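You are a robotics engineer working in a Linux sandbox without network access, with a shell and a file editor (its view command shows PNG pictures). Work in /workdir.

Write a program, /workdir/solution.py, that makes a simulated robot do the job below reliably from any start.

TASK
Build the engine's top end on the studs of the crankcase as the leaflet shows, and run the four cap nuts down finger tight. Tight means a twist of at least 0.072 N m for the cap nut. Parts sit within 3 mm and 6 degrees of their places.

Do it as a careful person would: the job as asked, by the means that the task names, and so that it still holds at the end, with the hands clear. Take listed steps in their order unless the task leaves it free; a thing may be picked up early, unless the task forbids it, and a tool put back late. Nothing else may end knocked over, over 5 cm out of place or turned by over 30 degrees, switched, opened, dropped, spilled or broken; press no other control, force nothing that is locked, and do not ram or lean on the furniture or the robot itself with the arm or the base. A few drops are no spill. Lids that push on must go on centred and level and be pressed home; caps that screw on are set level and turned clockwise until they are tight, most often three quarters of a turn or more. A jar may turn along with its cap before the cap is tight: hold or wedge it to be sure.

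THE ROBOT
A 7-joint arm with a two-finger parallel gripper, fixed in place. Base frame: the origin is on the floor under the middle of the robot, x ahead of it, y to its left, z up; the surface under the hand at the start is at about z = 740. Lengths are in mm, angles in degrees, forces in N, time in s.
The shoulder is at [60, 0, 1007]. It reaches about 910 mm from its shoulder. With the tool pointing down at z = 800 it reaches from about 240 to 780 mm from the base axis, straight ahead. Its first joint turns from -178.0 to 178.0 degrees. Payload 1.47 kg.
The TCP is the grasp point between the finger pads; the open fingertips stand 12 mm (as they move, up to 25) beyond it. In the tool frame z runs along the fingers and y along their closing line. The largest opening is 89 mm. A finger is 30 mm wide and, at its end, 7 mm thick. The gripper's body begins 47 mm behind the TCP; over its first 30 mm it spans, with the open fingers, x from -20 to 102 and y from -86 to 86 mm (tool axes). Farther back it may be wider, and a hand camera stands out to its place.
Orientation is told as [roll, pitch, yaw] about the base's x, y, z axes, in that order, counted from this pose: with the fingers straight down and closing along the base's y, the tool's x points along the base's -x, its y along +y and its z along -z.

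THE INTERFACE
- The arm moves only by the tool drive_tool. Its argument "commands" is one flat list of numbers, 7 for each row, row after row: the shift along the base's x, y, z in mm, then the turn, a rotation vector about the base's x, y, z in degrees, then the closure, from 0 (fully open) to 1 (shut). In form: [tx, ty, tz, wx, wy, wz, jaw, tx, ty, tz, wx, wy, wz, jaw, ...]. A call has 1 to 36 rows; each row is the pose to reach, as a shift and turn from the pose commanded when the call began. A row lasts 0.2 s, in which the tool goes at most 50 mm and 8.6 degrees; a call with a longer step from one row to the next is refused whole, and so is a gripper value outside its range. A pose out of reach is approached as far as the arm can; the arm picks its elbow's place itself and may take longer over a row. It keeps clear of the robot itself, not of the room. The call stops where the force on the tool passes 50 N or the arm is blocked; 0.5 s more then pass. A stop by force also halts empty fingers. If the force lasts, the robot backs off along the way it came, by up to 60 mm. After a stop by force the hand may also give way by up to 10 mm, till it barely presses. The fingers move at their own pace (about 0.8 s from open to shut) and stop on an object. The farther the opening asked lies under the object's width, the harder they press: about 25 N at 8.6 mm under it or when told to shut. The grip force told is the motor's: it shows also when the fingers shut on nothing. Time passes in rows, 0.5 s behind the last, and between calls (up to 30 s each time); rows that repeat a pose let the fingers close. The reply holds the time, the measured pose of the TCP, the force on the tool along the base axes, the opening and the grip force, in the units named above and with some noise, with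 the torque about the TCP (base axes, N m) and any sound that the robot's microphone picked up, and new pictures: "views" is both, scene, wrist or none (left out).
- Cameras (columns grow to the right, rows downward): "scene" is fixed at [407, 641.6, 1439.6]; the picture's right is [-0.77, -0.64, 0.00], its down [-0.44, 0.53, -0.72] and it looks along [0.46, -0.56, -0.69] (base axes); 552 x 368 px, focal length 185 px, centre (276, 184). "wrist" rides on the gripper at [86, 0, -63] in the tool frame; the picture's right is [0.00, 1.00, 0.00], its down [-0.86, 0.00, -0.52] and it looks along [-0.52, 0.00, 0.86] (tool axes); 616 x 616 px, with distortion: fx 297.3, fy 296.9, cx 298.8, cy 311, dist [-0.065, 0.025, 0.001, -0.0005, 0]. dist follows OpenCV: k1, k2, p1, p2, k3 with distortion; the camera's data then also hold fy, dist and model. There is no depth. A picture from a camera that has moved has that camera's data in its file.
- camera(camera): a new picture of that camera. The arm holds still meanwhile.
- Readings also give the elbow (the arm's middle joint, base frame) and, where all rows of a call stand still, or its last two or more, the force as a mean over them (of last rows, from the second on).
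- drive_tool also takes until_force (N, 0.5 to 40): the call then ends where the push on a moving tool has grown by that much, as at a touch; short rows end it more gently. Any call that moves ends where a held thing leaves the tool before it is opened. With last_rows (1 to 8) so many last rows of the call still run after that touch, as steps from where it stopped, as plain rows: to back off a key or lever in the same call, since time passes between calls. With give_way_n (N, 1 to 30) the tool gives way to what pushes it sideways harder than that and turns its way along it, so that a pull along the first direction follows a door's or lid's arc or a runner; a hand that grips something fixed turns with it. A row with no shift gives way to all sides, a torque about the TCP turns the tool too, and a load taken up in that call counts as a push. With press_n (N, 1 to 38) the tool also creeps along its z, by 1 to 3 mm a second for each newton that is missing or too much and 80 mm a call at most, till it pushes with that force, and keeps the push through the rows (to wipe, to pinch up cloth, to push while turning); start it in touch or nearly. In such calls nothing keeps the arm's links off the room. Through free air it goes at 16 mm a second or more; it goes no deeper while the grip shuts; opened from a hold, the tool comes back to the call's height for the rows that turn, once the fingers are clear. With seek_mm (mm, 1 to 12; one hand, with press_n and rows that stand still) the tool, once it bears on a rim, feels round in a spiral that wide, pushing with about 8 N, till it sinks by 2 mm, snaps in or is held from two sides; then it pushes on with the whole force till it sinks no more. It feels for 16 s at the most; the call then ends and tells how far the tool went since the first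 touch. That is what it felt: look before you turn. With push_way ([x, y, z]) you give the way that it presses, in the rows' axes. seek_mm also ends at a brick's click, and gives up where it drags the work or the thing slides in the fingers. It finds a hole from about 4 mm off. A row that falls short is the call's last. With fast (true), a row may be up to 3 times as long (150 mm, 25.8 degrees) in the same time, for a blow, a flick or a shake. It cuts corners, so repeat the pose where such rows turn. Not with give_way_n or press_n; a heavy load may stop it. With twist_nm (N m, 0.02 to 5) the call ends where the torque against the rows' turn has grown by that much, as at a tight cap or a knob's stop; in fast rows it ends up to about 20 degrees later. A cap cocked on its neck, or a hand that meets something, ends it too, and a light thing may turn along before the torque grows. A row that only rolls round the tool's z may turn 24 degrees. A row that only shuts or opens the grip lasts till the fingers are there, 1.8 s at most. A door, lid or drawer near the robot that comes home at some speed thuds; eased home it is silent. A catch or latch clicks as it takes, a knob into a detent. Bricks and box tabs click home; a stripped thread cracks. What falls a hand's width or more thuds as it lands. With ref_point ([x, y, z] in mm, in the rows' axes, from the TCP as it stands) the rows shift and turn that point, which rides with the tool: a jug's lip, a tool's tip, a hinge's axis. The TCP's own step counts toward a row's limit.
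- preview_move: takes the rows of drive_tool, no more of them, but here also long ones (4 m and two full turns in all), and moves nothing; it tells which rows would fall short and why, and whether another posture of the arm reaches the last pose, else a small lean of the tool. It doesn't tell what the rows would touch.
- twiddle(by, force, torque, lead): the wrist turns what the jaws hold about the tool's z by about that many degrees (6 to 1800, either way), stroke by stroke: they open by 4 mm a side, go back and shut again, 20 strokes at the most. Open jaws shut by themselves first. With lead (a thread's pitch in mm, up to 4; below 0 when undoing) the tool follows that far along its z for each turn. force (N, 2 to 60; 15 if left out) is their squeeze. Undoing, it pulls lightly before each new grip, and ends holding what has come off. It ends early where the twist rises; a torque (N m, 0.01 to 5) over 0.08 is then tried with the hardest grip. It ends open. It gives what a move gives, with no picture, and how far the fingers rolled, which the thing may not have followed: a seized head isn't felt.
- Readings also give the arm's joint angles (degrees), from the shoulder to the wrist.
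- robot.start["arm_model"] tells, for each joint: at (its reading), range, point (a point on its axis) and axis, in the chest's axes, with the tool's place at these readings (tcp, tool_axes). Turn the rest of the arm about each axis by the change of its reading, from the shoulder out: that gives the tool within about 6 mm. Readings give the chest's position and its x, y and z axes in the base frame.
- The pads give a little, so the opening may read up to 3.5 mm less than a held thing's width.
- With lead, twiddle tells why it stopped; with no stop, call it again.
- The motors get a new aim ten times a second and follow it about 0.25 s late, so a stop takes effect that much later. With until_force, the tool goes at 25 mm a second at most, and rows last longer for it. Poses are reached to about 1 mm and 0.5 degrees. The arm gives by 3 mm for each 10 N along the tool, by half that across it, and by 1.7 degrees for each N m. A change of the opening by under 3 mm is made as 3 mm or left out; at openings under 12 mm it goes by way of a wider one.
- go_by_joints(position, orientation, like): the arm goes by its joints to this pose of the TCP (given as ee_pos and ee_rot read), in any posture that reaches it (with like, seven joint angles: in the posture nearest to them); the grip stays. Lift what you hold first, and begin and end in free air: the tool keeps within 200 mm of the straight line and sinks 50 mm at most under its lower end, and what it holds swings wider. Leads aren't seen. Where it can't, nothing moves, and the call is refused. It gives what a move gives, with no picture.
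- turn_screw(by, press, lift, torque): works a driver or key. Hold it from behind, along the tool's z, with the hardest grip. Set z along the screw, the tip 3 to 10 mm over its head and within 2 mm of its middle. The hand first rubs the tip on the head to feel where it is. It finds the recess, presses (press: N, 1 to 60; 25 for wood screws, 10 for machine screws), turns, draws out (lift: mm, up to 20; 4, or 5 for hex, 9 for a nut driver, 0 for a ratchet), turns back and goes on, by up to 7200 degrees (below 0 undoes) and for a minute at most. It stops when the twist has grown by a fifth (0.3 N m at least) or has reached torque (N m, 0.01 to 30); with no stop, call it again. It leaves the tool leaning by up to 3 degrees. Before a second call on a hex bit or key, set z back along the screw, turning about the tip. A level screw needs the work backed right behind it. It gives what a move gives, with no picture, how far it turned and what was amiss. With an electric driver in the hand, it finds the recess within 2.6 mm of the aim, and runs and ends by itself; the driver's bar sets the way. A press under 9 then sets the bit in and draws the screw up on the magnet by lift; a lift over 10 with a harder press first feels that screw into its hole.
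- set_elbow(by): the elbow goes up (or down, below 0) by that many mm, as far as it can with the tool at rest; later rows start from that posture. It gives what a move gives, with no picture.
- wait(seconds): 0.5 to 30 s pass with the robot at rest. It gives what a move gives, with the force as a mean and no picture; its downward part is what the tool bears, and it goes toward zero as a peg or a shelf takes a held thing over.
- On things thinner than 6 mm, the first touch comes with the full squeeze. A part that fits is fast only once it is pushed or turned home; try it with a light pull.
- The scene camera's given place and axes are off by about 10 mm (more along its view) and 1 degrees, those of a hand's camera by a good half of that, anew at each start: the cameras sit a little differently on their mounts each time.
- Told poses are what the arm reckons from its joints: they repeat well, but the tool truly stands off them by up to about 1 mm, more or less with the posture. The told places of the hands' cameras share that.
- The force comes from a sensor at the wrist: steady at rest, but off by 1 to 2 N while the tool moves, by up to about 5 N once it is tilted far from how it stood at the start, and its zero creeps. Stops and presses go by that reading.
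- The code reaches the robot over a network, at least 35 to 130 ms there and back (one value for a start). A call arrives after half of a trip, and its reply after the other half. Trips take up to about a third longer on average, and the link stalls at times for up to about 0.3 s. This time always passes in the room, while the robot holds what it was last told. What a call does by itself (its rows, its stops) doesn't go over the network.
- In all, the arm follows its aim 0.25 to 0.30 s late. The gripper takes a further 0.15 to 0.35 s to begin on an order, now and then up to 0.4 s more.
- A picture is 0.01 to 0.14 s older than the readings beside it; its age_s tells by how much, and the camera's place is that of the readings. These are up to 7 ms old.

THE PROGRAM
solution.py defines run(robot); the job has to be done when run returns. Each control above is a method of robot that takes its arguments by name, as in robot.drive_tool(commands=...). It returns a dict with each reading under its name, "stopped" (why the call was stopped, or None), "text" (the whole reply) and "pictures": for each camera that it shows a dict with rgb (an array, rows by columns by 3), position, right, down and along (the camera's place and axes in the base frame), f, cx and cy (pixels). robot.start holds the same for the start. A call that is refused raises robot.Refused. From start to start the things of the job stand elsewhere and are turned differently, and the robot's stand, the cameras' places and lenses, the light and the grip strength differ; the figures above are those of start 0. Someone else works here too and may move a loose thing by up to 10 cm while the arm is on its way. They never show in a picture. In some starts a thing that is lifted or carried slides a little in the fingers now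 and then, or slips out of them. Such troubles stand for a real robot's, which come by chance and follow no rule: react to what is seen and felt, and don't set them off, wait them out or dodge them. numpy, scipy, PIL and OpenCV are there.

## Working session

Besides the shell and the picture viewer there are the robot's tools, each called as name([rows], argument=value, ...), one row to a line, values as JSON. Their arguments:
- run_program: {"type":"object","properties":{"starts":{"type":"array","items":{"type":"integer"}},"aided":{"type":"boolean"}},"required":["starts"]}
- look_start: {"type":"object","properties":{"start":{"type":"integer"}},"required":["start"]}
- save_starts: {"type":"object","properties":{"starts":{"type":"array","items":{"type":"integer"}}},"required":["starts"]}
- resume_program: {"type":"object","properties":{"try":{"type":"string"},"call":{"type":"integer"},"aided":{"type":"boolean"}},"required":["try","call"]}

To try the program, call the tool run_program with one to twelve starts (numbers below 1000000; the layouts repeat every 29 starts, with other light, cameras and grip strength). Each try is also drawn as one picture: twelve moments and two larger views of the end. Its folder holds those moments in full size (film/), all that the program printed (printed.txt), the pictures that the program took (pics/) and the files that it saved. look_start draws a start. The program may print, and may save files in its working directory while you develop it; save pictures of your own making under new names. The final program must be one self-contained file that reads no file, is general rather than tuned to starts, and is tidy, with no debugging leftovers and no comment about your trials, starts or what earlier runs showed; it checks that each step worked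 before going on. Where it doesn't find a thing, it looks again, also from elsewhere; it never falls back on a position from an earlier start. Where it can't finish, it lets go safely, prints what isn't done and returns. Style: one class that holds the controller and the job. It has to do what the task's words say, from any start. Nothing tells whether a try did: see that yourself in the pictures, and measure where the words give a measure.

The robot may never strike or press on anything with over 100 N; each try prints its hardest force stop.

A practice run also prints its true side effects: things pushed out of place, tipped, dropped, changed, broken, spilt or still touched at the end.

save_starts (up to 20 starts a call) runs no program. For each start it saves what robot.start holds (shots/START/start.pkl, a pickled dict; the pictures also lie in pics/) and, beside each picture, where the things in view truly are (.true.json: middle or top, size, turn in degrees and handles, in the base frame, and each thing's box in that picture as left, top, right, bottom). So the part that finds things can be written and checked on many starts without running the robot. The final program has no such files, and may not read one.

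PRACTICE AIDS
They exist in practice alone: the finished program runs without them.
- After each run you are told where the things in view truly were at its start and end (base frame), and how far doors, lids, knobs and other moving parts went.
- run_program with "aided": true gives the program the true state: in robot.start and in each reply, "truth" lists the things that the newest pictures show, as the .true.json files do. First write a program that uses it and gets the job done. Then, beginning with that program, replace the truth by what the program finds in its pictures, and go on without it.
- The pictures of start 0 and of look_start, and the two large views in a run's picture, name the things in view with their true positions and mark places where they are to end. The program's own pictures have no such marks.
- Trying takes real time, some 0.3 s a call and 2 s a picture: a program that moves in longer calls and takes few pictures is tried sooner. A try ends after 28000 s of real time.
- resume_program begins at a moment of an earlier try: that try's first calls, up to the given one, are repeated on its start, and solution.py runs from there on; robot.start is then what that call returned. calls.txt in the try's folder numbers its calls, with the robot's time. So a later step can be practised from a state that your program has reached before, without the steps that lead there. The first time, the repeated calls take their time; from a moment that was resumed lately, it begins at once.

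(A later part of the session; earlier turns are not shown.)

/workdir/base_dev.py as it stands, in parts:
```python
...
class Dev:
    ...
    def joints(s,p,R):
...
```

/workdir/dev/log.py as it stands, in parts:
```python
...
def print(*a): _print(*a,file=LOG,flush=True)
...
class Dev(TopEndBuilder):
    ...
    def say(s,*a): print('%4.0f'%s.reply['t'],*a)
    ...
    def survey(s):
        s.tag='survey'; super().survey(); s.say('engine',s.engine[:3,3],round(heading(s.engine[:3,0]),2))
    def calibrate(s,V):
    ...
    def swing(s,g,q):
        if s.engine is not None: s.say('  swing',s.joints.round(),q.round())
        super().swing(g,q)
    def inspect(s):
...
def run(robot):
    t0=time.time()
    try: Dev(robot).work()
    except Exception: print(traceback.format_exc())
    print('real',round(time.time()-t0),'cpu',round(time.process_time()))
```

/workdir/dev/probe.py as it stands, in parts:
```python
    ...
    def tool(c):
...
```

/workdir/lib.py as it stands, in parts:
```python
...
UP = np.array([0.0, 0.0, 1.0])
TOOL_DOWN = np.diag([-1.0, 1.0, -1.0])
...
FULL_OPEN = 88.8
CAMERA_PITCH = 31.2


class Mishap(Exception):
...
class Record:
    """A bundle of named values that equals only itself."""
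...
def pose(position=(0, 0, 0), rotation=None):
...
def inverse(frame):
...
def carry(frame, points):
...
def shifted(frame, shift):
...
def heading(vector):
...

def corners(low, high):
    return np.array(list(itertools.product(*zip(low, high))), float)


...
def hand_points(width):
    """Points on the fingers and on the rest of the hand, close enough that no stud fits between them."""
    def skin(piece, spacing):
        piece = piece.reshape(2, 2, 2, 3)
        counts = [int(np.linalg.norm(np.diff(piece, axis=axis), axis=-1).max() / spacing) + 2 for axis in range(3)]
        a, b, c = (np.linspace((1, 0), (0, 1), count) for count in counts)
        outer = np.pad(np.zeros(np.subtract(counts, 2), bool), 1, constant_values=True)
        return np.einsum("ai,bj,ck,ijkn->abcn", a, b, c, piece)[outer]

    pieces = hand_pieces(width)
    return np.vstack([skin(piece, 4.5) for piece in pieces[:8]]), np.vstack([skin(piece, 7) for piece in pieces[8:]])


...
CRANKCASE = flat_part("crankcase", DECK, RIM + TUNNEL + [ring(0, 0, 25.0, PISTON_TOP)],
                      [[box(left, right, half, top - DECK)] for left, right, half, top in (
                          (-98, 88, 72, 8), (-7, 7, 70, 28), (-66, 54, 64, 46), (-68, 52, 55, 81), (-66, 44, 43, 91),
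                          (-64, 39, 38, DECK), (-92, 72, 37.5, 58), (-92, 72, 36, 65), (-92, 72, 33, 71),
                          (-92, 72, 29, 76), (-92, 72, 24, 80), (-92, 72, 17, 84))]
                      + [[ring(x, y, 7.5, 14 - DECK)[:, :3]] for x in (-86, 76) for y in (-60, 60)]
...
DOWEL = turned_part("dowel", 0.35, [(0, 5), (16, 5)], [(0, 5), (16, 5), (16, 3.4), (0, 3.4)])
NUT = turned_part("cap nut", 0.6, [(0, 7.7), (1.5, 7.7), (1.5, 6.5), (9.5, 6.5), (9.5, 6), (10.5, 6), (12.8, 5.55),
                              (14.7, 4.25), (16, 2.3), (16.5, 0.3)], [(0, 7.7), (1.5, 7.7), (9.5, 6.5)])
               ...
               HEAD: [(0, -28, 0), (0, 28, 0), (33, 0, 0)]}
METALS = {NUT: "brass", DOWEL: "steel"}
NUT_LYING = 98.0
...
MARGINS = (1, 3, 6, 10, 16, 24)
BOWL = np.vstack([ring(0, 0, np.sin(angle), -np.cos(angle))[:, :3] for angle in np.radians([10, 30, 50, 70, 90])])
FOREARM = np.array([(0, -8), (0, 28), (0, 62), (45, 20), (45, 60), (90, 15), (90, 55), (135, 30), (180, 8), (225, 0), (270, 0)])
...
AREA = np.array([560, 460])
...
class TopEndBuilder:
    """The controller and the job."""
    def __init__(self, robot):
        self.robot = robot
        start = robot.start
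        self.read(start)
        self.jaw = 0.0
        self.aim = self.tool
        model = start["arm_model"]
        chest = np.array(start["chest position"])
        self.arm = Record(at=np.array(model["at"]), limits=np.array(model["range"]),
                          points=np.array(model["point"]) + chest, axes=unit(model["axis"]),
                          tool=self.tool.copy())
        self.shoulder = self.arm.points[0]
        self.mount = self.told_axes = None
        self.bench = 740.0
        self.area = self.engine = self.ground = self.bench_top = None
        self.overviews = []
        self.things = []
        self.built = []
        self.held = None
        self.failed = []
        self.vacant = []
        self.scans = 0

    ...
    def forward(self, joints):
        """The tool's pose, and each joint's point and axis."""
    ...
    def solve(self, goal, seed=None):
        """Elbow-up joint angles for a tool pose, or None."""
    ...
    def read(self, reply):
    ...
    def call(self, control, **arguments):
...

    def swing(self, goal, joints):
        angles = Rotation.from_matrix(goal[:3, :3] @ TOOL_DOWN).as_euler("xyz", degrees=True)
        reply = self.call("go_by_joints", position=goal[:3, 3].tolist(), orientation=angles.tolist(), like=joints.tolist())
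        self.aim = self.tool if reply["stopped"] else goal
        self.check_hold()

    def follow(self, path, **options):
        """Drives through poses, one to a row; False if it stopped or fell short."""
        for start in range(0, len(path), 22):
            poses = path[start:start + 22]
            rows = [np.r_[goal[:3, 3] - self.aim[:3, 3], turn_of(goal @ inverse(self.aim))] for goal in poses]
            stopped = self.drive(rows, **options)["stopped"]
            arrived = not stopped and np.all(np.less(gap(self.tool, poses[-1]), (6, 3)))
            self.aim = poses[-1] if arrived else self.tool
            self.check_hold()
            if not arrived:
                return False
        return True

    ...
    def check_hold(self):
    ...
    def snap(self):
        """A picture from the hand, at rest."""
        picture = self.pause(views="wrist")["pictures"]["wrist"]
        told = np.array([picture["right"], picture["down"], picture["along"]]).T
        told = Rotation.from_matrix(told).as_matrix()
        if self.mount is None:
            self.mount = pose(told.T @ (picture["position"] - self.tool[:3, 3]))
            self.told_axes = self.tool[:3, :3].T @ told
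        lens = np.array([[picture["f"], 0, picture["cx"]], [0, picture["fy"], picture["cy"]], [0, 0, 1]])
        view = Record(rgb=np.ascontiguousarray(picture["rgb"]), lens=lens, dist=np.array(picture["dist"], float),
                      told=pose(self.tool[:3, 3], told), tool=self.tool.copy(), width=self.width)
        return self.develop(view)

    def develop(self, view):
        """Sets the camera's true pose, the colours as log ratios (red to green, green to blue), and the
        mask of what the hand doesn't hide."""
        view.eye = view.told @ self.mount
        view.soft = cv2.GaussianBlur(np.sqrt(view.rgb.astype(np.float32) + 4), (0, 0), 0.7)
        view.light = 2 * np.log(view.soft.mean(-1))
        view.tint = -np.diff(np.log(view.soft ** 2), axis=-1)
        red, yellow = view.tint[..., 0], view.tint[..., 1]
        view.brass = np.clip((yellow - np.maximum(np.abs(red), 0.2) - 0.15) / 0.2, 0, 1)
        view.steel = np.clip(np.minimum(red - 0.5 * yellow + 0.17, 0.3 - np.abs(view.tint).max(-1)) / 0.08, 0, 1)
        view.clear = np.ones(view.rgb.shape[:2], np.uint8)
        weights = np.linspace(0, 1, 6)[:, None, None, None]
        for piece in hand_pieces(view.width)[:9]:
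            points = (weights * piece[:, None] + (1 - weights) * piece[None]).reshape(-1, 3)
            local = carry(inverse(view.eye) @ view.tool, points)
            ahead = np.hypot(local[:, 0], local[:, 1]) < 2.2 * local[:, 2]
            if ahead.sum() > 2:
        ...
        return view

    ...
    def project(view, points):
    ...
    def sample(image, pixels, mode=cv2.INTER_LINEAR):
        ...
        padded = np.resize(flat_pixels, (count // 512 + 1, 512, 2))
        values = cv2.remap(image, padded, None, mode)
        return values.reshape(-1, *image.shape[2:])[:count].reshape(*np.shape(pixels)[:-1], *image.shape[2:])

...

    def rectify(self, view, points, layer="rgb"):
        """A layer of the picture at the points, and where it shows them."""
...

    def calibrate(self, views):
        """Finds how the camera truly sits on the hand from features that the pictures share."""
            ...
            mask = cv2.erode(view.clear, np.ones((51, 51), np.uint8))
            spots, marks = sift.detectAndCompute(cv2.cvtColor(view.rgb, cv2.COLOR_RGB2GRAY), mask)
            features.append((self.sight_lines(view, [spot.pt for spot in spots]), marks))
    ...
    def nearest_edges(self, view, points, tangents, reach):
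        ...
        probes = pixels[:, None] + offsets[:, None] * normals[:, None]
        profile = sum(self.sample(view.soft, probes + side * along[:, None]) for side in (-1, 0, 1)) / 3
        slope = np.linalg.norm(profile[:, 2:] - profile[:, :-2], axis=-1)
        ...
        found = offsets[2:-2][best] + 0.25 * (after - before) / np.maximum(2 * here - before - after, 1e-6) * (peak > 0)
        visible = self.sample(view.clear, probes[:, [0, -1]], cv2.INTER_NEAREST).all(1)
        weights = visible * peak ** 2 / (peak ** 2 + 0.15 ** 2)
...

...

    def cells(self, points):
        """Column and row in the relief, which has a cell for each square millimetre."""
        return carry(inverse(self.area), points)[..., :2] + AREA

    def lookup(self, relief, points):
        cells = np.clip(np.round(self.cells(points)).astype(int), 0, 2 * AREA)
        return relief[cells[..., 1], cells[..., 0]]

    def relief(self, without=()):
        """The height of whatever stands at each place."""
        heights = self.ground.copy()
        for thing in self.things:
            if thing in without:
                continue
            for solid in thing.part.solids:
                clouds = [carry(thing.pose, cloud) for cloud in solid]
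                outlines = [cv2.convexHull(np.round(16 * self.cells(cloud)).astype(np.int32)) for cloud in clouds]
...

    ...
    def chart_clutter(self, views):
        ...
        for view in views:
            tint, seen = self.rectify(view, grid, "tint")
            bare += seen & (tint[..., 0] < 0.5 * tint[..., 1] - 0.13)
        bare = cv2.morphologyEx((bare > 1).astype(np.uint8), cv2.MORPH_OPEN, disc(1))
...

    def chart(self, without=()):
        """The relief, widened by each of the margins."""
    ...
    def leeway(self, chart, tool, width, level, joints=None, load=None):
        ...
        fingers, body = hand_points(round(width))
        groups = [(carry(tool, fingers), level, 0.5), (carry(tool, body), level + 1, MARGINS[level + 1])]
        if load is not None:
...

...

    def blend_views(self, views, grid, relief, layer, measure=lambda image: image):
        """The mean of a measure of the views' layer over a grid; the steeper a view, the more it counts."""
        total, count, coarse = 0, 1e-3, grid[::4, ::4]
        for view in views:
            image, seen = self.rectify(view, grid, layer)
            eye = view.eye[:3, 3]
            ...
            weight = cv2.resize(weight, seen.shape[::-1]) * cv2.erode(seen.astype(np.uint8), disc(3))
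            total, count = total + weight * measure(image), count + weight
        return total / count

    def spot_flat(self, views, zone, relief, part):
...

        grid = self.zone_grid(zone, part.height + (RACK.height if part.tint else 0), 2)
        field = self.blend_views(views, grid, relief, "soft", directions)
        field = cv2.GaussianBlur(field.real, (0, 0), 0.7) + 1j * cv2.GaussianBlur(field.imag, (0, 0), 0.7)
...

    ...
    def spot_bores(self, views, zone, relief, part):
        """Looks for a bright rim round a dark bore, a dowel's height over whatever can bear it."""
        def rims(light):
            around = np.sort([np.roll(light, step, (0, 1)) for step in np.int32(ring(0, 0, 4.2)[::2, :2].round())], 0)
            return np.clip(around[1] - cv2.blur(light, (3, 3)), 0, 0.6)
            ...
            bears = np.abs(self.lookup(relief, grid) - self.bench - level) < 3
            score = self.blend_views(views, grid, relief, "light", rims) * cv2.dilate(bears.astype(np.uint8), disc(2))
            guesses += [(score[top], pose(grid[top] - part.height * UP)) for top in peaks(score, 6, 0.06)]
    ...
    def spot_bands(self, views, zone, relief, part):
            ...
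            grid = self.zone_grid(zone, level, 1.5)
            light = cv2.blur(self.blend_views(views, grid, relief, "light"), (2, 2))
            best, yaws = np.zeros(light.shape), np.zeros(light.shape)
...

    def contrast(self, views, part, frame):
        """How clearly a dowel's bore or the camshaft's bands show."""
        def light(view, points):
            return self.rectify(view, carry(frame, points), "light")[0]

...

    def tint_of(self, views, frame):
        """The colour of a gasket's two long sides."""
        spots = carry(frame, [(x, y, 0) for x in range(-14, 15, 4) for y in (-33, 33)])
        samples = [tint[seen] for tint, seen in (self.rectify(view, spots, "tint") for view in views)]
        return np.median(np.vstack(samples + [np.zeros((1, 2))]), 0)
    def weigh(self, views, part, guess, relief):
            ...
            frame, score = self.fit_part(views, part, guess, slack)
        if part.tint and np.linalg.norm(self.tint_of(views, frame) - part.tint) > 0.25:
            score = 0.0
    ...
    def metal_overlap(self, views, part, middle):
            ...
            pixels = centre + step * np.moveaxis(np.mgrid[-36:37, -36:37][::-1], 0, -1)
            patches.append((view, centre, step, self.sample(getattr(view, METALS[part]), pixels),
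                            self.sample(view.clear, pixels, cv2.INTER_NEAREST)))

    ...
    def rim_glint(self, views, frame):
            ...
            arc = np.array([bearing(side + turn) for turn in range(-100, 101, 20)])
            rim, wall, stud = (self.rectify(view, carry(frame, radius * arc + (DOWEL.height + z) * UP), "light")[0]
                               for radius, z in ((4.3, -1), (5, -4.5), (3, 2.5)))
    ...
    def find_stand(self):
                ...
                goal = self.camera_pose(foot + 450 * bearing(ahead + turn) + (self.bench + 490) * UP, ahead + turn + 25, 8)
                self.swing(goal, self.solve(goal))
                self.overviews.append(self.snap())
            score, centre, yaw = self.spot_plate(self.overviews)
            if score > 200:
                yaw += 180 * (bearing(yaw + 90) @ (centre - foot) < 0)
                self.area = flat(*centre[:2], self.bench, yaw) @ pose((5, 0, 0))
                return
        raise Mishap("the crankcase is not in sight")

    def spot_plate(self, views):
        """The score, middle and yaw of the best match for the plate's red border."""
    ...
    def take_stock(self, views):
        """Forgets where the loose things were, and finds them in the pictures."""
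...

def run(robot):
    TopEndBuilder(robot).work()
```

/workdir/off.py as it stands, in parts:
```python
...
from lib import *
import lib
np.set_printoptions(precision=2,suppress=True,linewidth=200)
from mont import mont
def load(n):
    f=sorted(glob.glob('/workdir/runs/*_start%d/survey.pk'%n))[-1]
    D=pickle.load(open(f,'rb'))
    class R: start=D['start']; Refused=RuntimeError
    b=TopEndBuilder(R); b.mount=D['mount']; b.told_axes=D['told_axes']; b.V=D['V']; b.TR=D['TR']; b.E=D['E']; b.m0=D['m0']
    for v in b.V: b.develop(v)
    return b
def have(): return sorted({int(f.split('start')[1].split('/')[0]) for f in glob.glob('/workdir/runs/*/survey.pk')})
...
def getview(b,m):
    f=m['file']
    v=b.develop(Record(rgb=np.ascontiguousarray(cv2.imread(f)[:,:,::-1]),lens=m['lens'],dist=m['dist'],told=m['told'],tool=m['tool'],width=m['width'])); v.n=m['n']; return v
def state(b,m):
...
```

```bash
cd /workdir && python3 - <<'E'
import re
def sub(f,a,b,n=1):
    s=open(f).read(); assert s.count(a)>=1,(f,a); open(f,'w').write(s.replace(a,b) if n==0 else s.replace(a,b,n))
sub('src/00_head.py','''def corners(low, high):''','''def light_of(shades):
    """Logarithm of the brightness. Shades are the square roots of red, green and blue."""
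    return 2 * np.log(shades.mean(-1))


def tint_of(shades):
    """Logarithms of red over green and of green over blue."""
    return -2 * np.diff(np.log(shades), axis=-1)


def brass_of(shades):
    red, yellow = np.moveaxis(tint_of(shades), -1, 0)
    return np.clip((yellow - np.maximum(np.abs(red), 0.2) - 0.15) / 0.2, 0, 1)


def steel_of(shades):
    red, yellow = np.moveaxis(tint_of(shades), -1, 0)
    return np.clip(np.minimum(red - 0.5 * yellow + 0.17, 0.3 - np.maximum(np.abs(red), np.abs(yellow))) / 0.08, 0, 1)


def corners(low, high):''')
sub('src/00_head.py','CAMERA_PITCH = 31.2\n','CAMERA_PITCH = 31.2\nSHADE_STEPS = np.float32(4000)\n')
sub('src/05_parts.py','METALS = {NUT: "brass", DOWEL: "steel"}','METALS = {NUT: brass_of, DOWEL: steel_of}')
f='src/30_camera.py'; s=open(f).read()
a=s.index('        view = Record(rgb='); b=s.index('        view.clear = np.ones')
s=s[:a]+'''        return self.develop(self.expose(picture["rgb"], lens=lens, dist=np.array(picture["dist"], float),
                                        told=pose(self.tool[:3, 3], told), tool=self.tool.copy(), width=self.width))

    @staticmethod
    def expose(rgb, **values):
        shades = cv2.GaussianBlur(np.sqrt(np.float32(rgb) + 4), (0, 0), 0.7)
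        return Record(grey=cv2.cvtColor(np.ascontiguousarray(rgb), cv2.COLOR_RGB2GRAY),
                      shades=np.uint16(SHADE_STEPS * shades), **values)

    def develop(self, view):
        """Sets the camera's true pose, and the mask of what the hand doesn't hide."""
        view.eye = view.told @ self.mount
'''+s[b:]
s=s.replace('np.ones(view.rgb.shape[:2], np.uint8)','np.ones_like(view.grey)')
s=s.replace('cv2.remap(image, padded, None, mode)','cv2.remap(image, padded, None, mode, borderMode=cv2.BORDER_REPLICATE)')
a=s.index('    def rectify'); b=s.index('    def calibrate')
s=s[:a]+'''    def shades(self, view, pixels):
        return self.sample(view.shades, pixels) / SHADE_STEPS

    def unhidden(self, view, pixels):
        return self.sample(view.clear, pixels, cv2.INTER_NEAREST) > 0

    def rectify(self, view, points):
        """The picture's shades at the points, and where it shows them."""
        pixels = self.project(view, points)
        return self.shades(view, pixels), self.unhidden(view, pixels)

'''+s[b:]
s=s.replace('cv2.cvtColor(view.rgb, cv2.COLOR_RGB2GRAY), mask','view.grey, mask')
open(f,'w').write(s)
sub('src/40_edges.py','self.sample(view.soft, probes + side * along[:, None])','self.shades(view, probes + side * along[:, None])')
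sub('src/40_edges.py','self.sample(view.clear, probes[:, [0, -1]], cv2.INTER_NEAREST).all(1)','self.unhidden(view, probes[:, [0, -1]]).all(1)')
sub('src/45_relief.py','''            tint, seen = self.rectify(view, grid, "tint")
''','''            shades, seen = self.rectify(view, grid)
            tint = tint_of(shades)
''')
sub('src/57_looking.py','''            tint, seen = self.rectify(view, grid, "tint")
''','''            shades, seen = self.rectify(view, grid)
            tint = tint_of(shades)
''')
f='src/50_finding.py'
sub(f,'relief, layer, measure=lambda image: image):\n        """The mean of a measure of the views\' layer over','relief, measure):\n        """The mean of a measure of the views\' shades over')
sub(f,'image, seen = self.rectify(view, grid, layer)','shades, seen = self.rectify(view, grid)')
sub(f,'weight * measure(image)','weight * measure(shades)')
sub(f,'relief, "soft", directions','relief, directions')
sub(f,'''        def rims(light):
''','''        def rims(shades):
            light = light_of(shades)
''')
sub(f,'relief, "light", rims','relief, rims')
sub(f,'relief, "light")','relief, light_of)')
sub(f,'return self.rectify(view, carry(frame, points), "light")[0]','return self.light(view, carry(frame, points))')
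sub(f,'''    def contrast(self''','''    def light(self, view, points):
        return light_of(self.rectify(view, points)[0])

    def contrast(self''')
sub(f,'def tint_of(self, views, frame)','def gasket_tint(self, views, frame)')
sub(f,'self.tint_of(views, frame)','self.gasket_tint(views, frame)')
sub(f,'[tint[seen] for tint, seen in (self.rectify(view, spots, "tint") for view in views)]','[tint_of(shades)[seen] for shades, seen in (self.rectify(view, spots) for view in views)]')
sub(f,'''self.sample(getattr(view, METALS[part]), pixels),
                            self.sample(view.clear, pixels, cv2.INTER_NEAREST)))''','''METALS[part](self.shades(view, pixels)), self.unhidden(view, pixels)))''')
sub(f,'self.rectify(view, carry(frame, radius * arc + (DOWEL.height + z) * UP), "light")[0]','self.light(view, carry(frame, radius * arc + (DOWEL.height + z) * UP))')
# faster relief lookups
f='src/45_relief.py'; s=open(f).read()
a=s.index('    def cells'); b=s.index('    def relief')
s=s[:a]+'''    def cells(self, points):
        """Column and row in the relief, which has a cell for each square millimetre."""
        return carry(self.to_cells, points)[..., :2]

    def lookup(self, relief, points):
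        cells = np.clip(np.round(self.cells(points)).astype(int), 0, 2 * AREA)
        return relief[cells[..., 1], cells[..., 0]]

    def headroom(self, relief, frame, points):
        """The least height over the relief of points that are given in a frame."""
        frame = np.float32(self.to_cells @ frame)
        column, row, z = frame[:3, :3] @ points.T + frame[:3, 3:]
        cells = cv2.remap(relief, column[None], row[None], cv2.INTER_NEAREST, borderMode=cv2.BORDER_REPLICATE)
        return float((z - cells[0]).min())

'''+s[b:]
a=s.index('        groups = [(carry(tool, fingers)')
s=s[:a]+'''        groups = [(tool, fingers, level, 0.5), (tool, body, level + 1, MARGINS[level + 1])]
        if load is not None:
            groups.append((tool, np.float32(load), level + 1, 0.0))
        if joints is not None:
            _, points, axes = self.forward(joints)
            hub = carry(tool, [(0, 0, z) for z in (-175, -210, -245, -280)])
            balls = np.vstack([hub, (hub[1] + points[5]) / 2, points[5] - FOREARM @ axes[4:6]])
            groups.append((pose(), np.float32(balls[:, None] + 42 * BOWL).reshape(-1, 3), max(level + 1, 2), 6.0))
        return min(self.headroom(chart[layer], frame, points) - under for frame, points, layer, under in groups)
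'''
open(f,'w').write(s)
sub('src/00_head.py','    return np.vstack([skin(piece, 4.5) for piece in pieces[:8]]), np.vstack([skin(piece, 7) for piece in pieces[8:]])',
 '    return [np.asfortranarray(np.vstack([skin(piece, spacing) for piece in group]), np.float32)\n            for group, spacing in ((pieces[:8], 4.5), (pieces[8:], 7))]')
sub('src/10_init.py','self.area = self.engine = self.ground','self.area = self.to_cells = self.engine = self.ground')
sub('src/57_looking.py','''                self.swing(goal, self.solve(goal))
                self.overviews.append(self.snap())
''','''                if self.swing(goal, self.solve(goal)):
                    self.overviews.append(self.snap())
''')
sub('src/57_looking.py','''pose((5, 0, 0))
''','''pose((5, 0, 0))
                self.to_cells = shifted(inverse(self.area), (*AREA, self.bench))
''')
f='src/20_motion.py'; s=open(f).read()
a=s.index('    def swing'); b=s.index('    def follow')
s=s[:a]+'''    def swing(self, goal, joints):
        """Goes to a pose by the joints; False if the robot finds no way there."""
        angles = Rotation.from_matrix(goal[:3, :3] @ TOOL_DOWN).as_euler("xyz", degrees=True)
        try:
            self.call("go_by_joints", position=goal[:3, 3].tolist(), orientation=angles.tolist(), like=joints.tolist())
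        except Mishap:
            return False
        self.aim = self.tool if self.reply["stopped"] else goal
        self.check_hold()
        return True

'''+s[b:]
open(f,'w').write(s)
sub('src/80_job.py','def run(robot):\n','def run(robot):\n    cv2.setNumThreads(1)\n')
sub('dev/log.py',"round(heading(s.engine[:3,0]),2))","round(heading(s.engine[:3,0]),2)); return True")
sub('dev/log.py',"""        if s.engine is not None: s.say('  swing',s.joints.round(),q.round())
        super().swing(g,q)""","""        r=super().swing(g,q)
        if not r: s.say('  swing refused')
        return r""")
sub('dev/log.py',"    t0=time.time()\n","    t0=time.time(); cv2.setNumThreads(1)\n")
sub('dev/log.py',"round(time.process_time()))","round(time.process_time()),'MB',__import__('resource').getrusage(0).ru_maxrss//1024)")
# offline tools
f='off.py'; s=open(f).read()
s=s.replace("import lib\n","""import lib
def _setarea(s,k,v):
    object.__setattr__(s,k,v)
    if k=='area' and v is not None: object.__setattr__(s,'to_cells',shifted(inverse(v),(*AREA,740.)))
TopEndBuilder.__setattr__=_setarea
def mkview(b,rgb,**k):
    v=b.develop(b.expose(rgb,**k)); v.rgb=rgb; return v
""")
s=s.replace("    for v in b.V: b.develop(v)\n","    b.V=[mkview(b,v.rgb,lens=v.lens,dist=v.dist,told=v.told,tool=v.tool,width=v.width) for v in b.V]\n")
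s=s.replace("b.develop(Record(rgb=np.ascontiguousarray(cv2.imread(f)[:,:,::-1]),lens=m['lens'],dist=m['dist'],told=m['told'],tool=m['tool'],width=m['width']))","mkview(b,np.ascontiguousarray(cv2.imread(f)[:,:,::-1]),lens=m['lens'],dist=m['dist'],told=m['told'],tool=m['tool'],width=m['width'])")
open(f,'w').write(s)
E
./mk.sh; grep -n '"light"\|"tint"\|view.rgb\|view.soft' lib.py; env | grep -i thread; cat > /tmp/pf2.py <<'E'
import sys; sys.path.insert(0,'/workdir')
from off import *
import cProfile,pstats,resource
cv2.setNumThreads(1)
print('MB',resource.getrusage(0).ru_maxrss//1024)
b=run('032_start6'); V=[getview(b,m) for m in b.M[:16]]
for v in V: del v.rgb
print('MB',resource.getrusage(0).ru_maxrss//1024)
b.things=[Record(part=CRANKCASE,pose=b.engine)]; b.overviews=V
def f():
    b.spot_plate(V[:4]);print('MB',resource.getrusage(0).ru_maxrss//1024)
    print(b.calibrate(V));print('MB',resource.getrusage(0).ru_maxrss//1024)
    b.take_stock(V[4:]);print('MB',resource.getrusage(0).ru_maxrss//1024)
cProfile.run('f()','/tmp/prof'); print([(t.part.name,round(t.score,2)) for t in b.things[1:]]); pstats.Stats('/tmp/prof').sort_stats('cumtime').print_stats(24)
E
python3 /tmp/pf2.py | cut -c1-250
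```

```text
MB 91
MB 176
MB 197
3629
MB 252
MB 307
[('block', np.float64(0.99)), ('rack', np.float64(0.78)), ('barrel', np.float64(0.86)), ('head', np.float64(0.98)), ('cover', np.float64(0.94)), ('base gasket', np.float64(0.9)), ('fire ring gasket', np.float64(0.87)), ('cover gasket', np.float64(0.9
Sat Dec 26 06:31:53 2026    /tmp/prof

         2433911 function calls (2433825 primitive calls) in 31.718 seconds

   Ordered by: cumulative time
   List reduced from 447 to 24 due to restriction <24>

   ncalls  tottime  percall  cumtime  percall filename:lineno(function)
        1    0.000    0.000   31.718   31.718 {built-in method builtins.exec}
        1    0.000    0.000   31.718   31.718 <string>:1(<module>)
        1    0.002    0.002   31.718   31.718 /tmp/pf2.py:10(f)
        1    0.000    0.000   26.657   26.657 /workdir/lib.py:1185(take_stock)
       11    0.013    0.001   26.472    2.407 /workdir/lib.py:972(detect)
       17    0.506    0.030   11.138    0.655 /workdir/lib.py:770(blend_views)
        8    0.705    0.088    7.115    0.889 /workdir/lib.py:781(spot_flat)
        1    0.291    0.291    6.258    6.258 /workdir/lib.py:830(spot_bands)
       80    0.001    0.000    5.791    0.072 /workdir/lib.py:883(weigh)
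        1    0.004    0.004    5.610    5.610 /workdir/lib.py:815(spot_bores)
     1009    1.683    0.002    4.502    0.004 /workdir/lib.py:713(in_sight)
    53563    2.875    0.000    4.497    0.000 /workdir/lib.py:507(project)
        1    0.029    0.029    4.355    4.355 /workdir/lib.py:551(calibrate)
       25    0.001    0.000    3.864    0.155 /workdir/lib.py:898(weigh_patch)
      272    0.002    0.000    3.809    0.014 /workdir/lib.py:907(tried)
      272    0.018    0.000    3.806    0.014 /workdir/lib.py:117(climb)
     5503    0.024    0.000    3.788    0.001 /workdir/lib.py:908(rate)
     1664    0.006    0.000    3.746    0.002 /workdir/lib.py:546(rectify)
     5503    1.000    0.000    3.565    0.001 /workdir/lib.py:934(overlap)
     3326    0.002    0.000    3.504    0.001 {built-in method builtins.max}
     2108    2.901    0.001    2.901    0.001 {built-in method scipy.fft._pocketfft.pypocketfft.c2c}
```

```bash
cd /workdir && (timeout 500 python3 /tmp/feas.py 1 3 > /tmp/o1 2>&1 & timeout 500 python3 /tmp/feas.py 18 12 > /tmp/o2 2>&1; wait); cat /tmp/o1 /tmp/o2
```

```text
 1 r493| [DRAG cap nut [ 63.6 -47.5   8. ] by [32.7 21.2  0. ] lean 10 roll 0 1s] dl12/12.7P0 || dl36/4.5 dl-40/4.2 bt35/3.6 bl0/3.5 dl0/0.7 dl0/1.1 ft-45/3.4 hd0/0.4 ct0/0.6 ct-0/1.8 cr10/1.8 ct0/0.0 ct0/10.4P0 ct0/0.0 ct-50/10.7P0 ct0/0.0 ct0/16.2P120 ct15/17.8P20 ct0/0.2 71s 
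 3 r493| || dl30/4.2 dl36/4.7 ct0/7.0P0 bt35/3.5 bl0/3.7 dl0/0.7 dl12/2.0 ct0/7.0P0 ct0/7.0P0 ft-0/8.4 hd0/0.5 ct0/1.9 ct-0/1.9 cr0/0.5 ct0/0.1 ct0/0.1 ct0/0.1 ct12/8.0P0 ct0/0.1 38s 
18 r604| [DRAG dowel [-78.6  46.    8.2] by [-38.9   3.4   0. ] lean -0 roll -24 1s] || dl0/6.7 dl-40/4.4 bt35/3.7 bl-10/5.1 dl0/1.8 dl12/3.6 ct0/7.0P0 ft-45/3.3 hd-20/3.2 ct-30/7.2 ct-0/1.7 cr-20r8/6.4 ct0/0.0 ct0/0.0 ct0/0.0 ct0/2.6 44s 
12 r565| [DRAG cover [147.9 175.3  25.3] by [-79.5 -42.3   0. ] lean -45 roll 0 3s] || dl0/6.0 dl-30/6.2 bt35/3.7 bl0/3.4 dl0/1.1 dl-60/10.2 ft-45/3.3 hd-0/0.3 ct0r-7/3.4 ct0/1.7 cr10r-8/4.9 ct0/1.2 ct12/8.0P0 ct0/0.0 ct0/8.2P0 ct0/0.1 ct35/20.4P10 ct0/0.0 47s 
```

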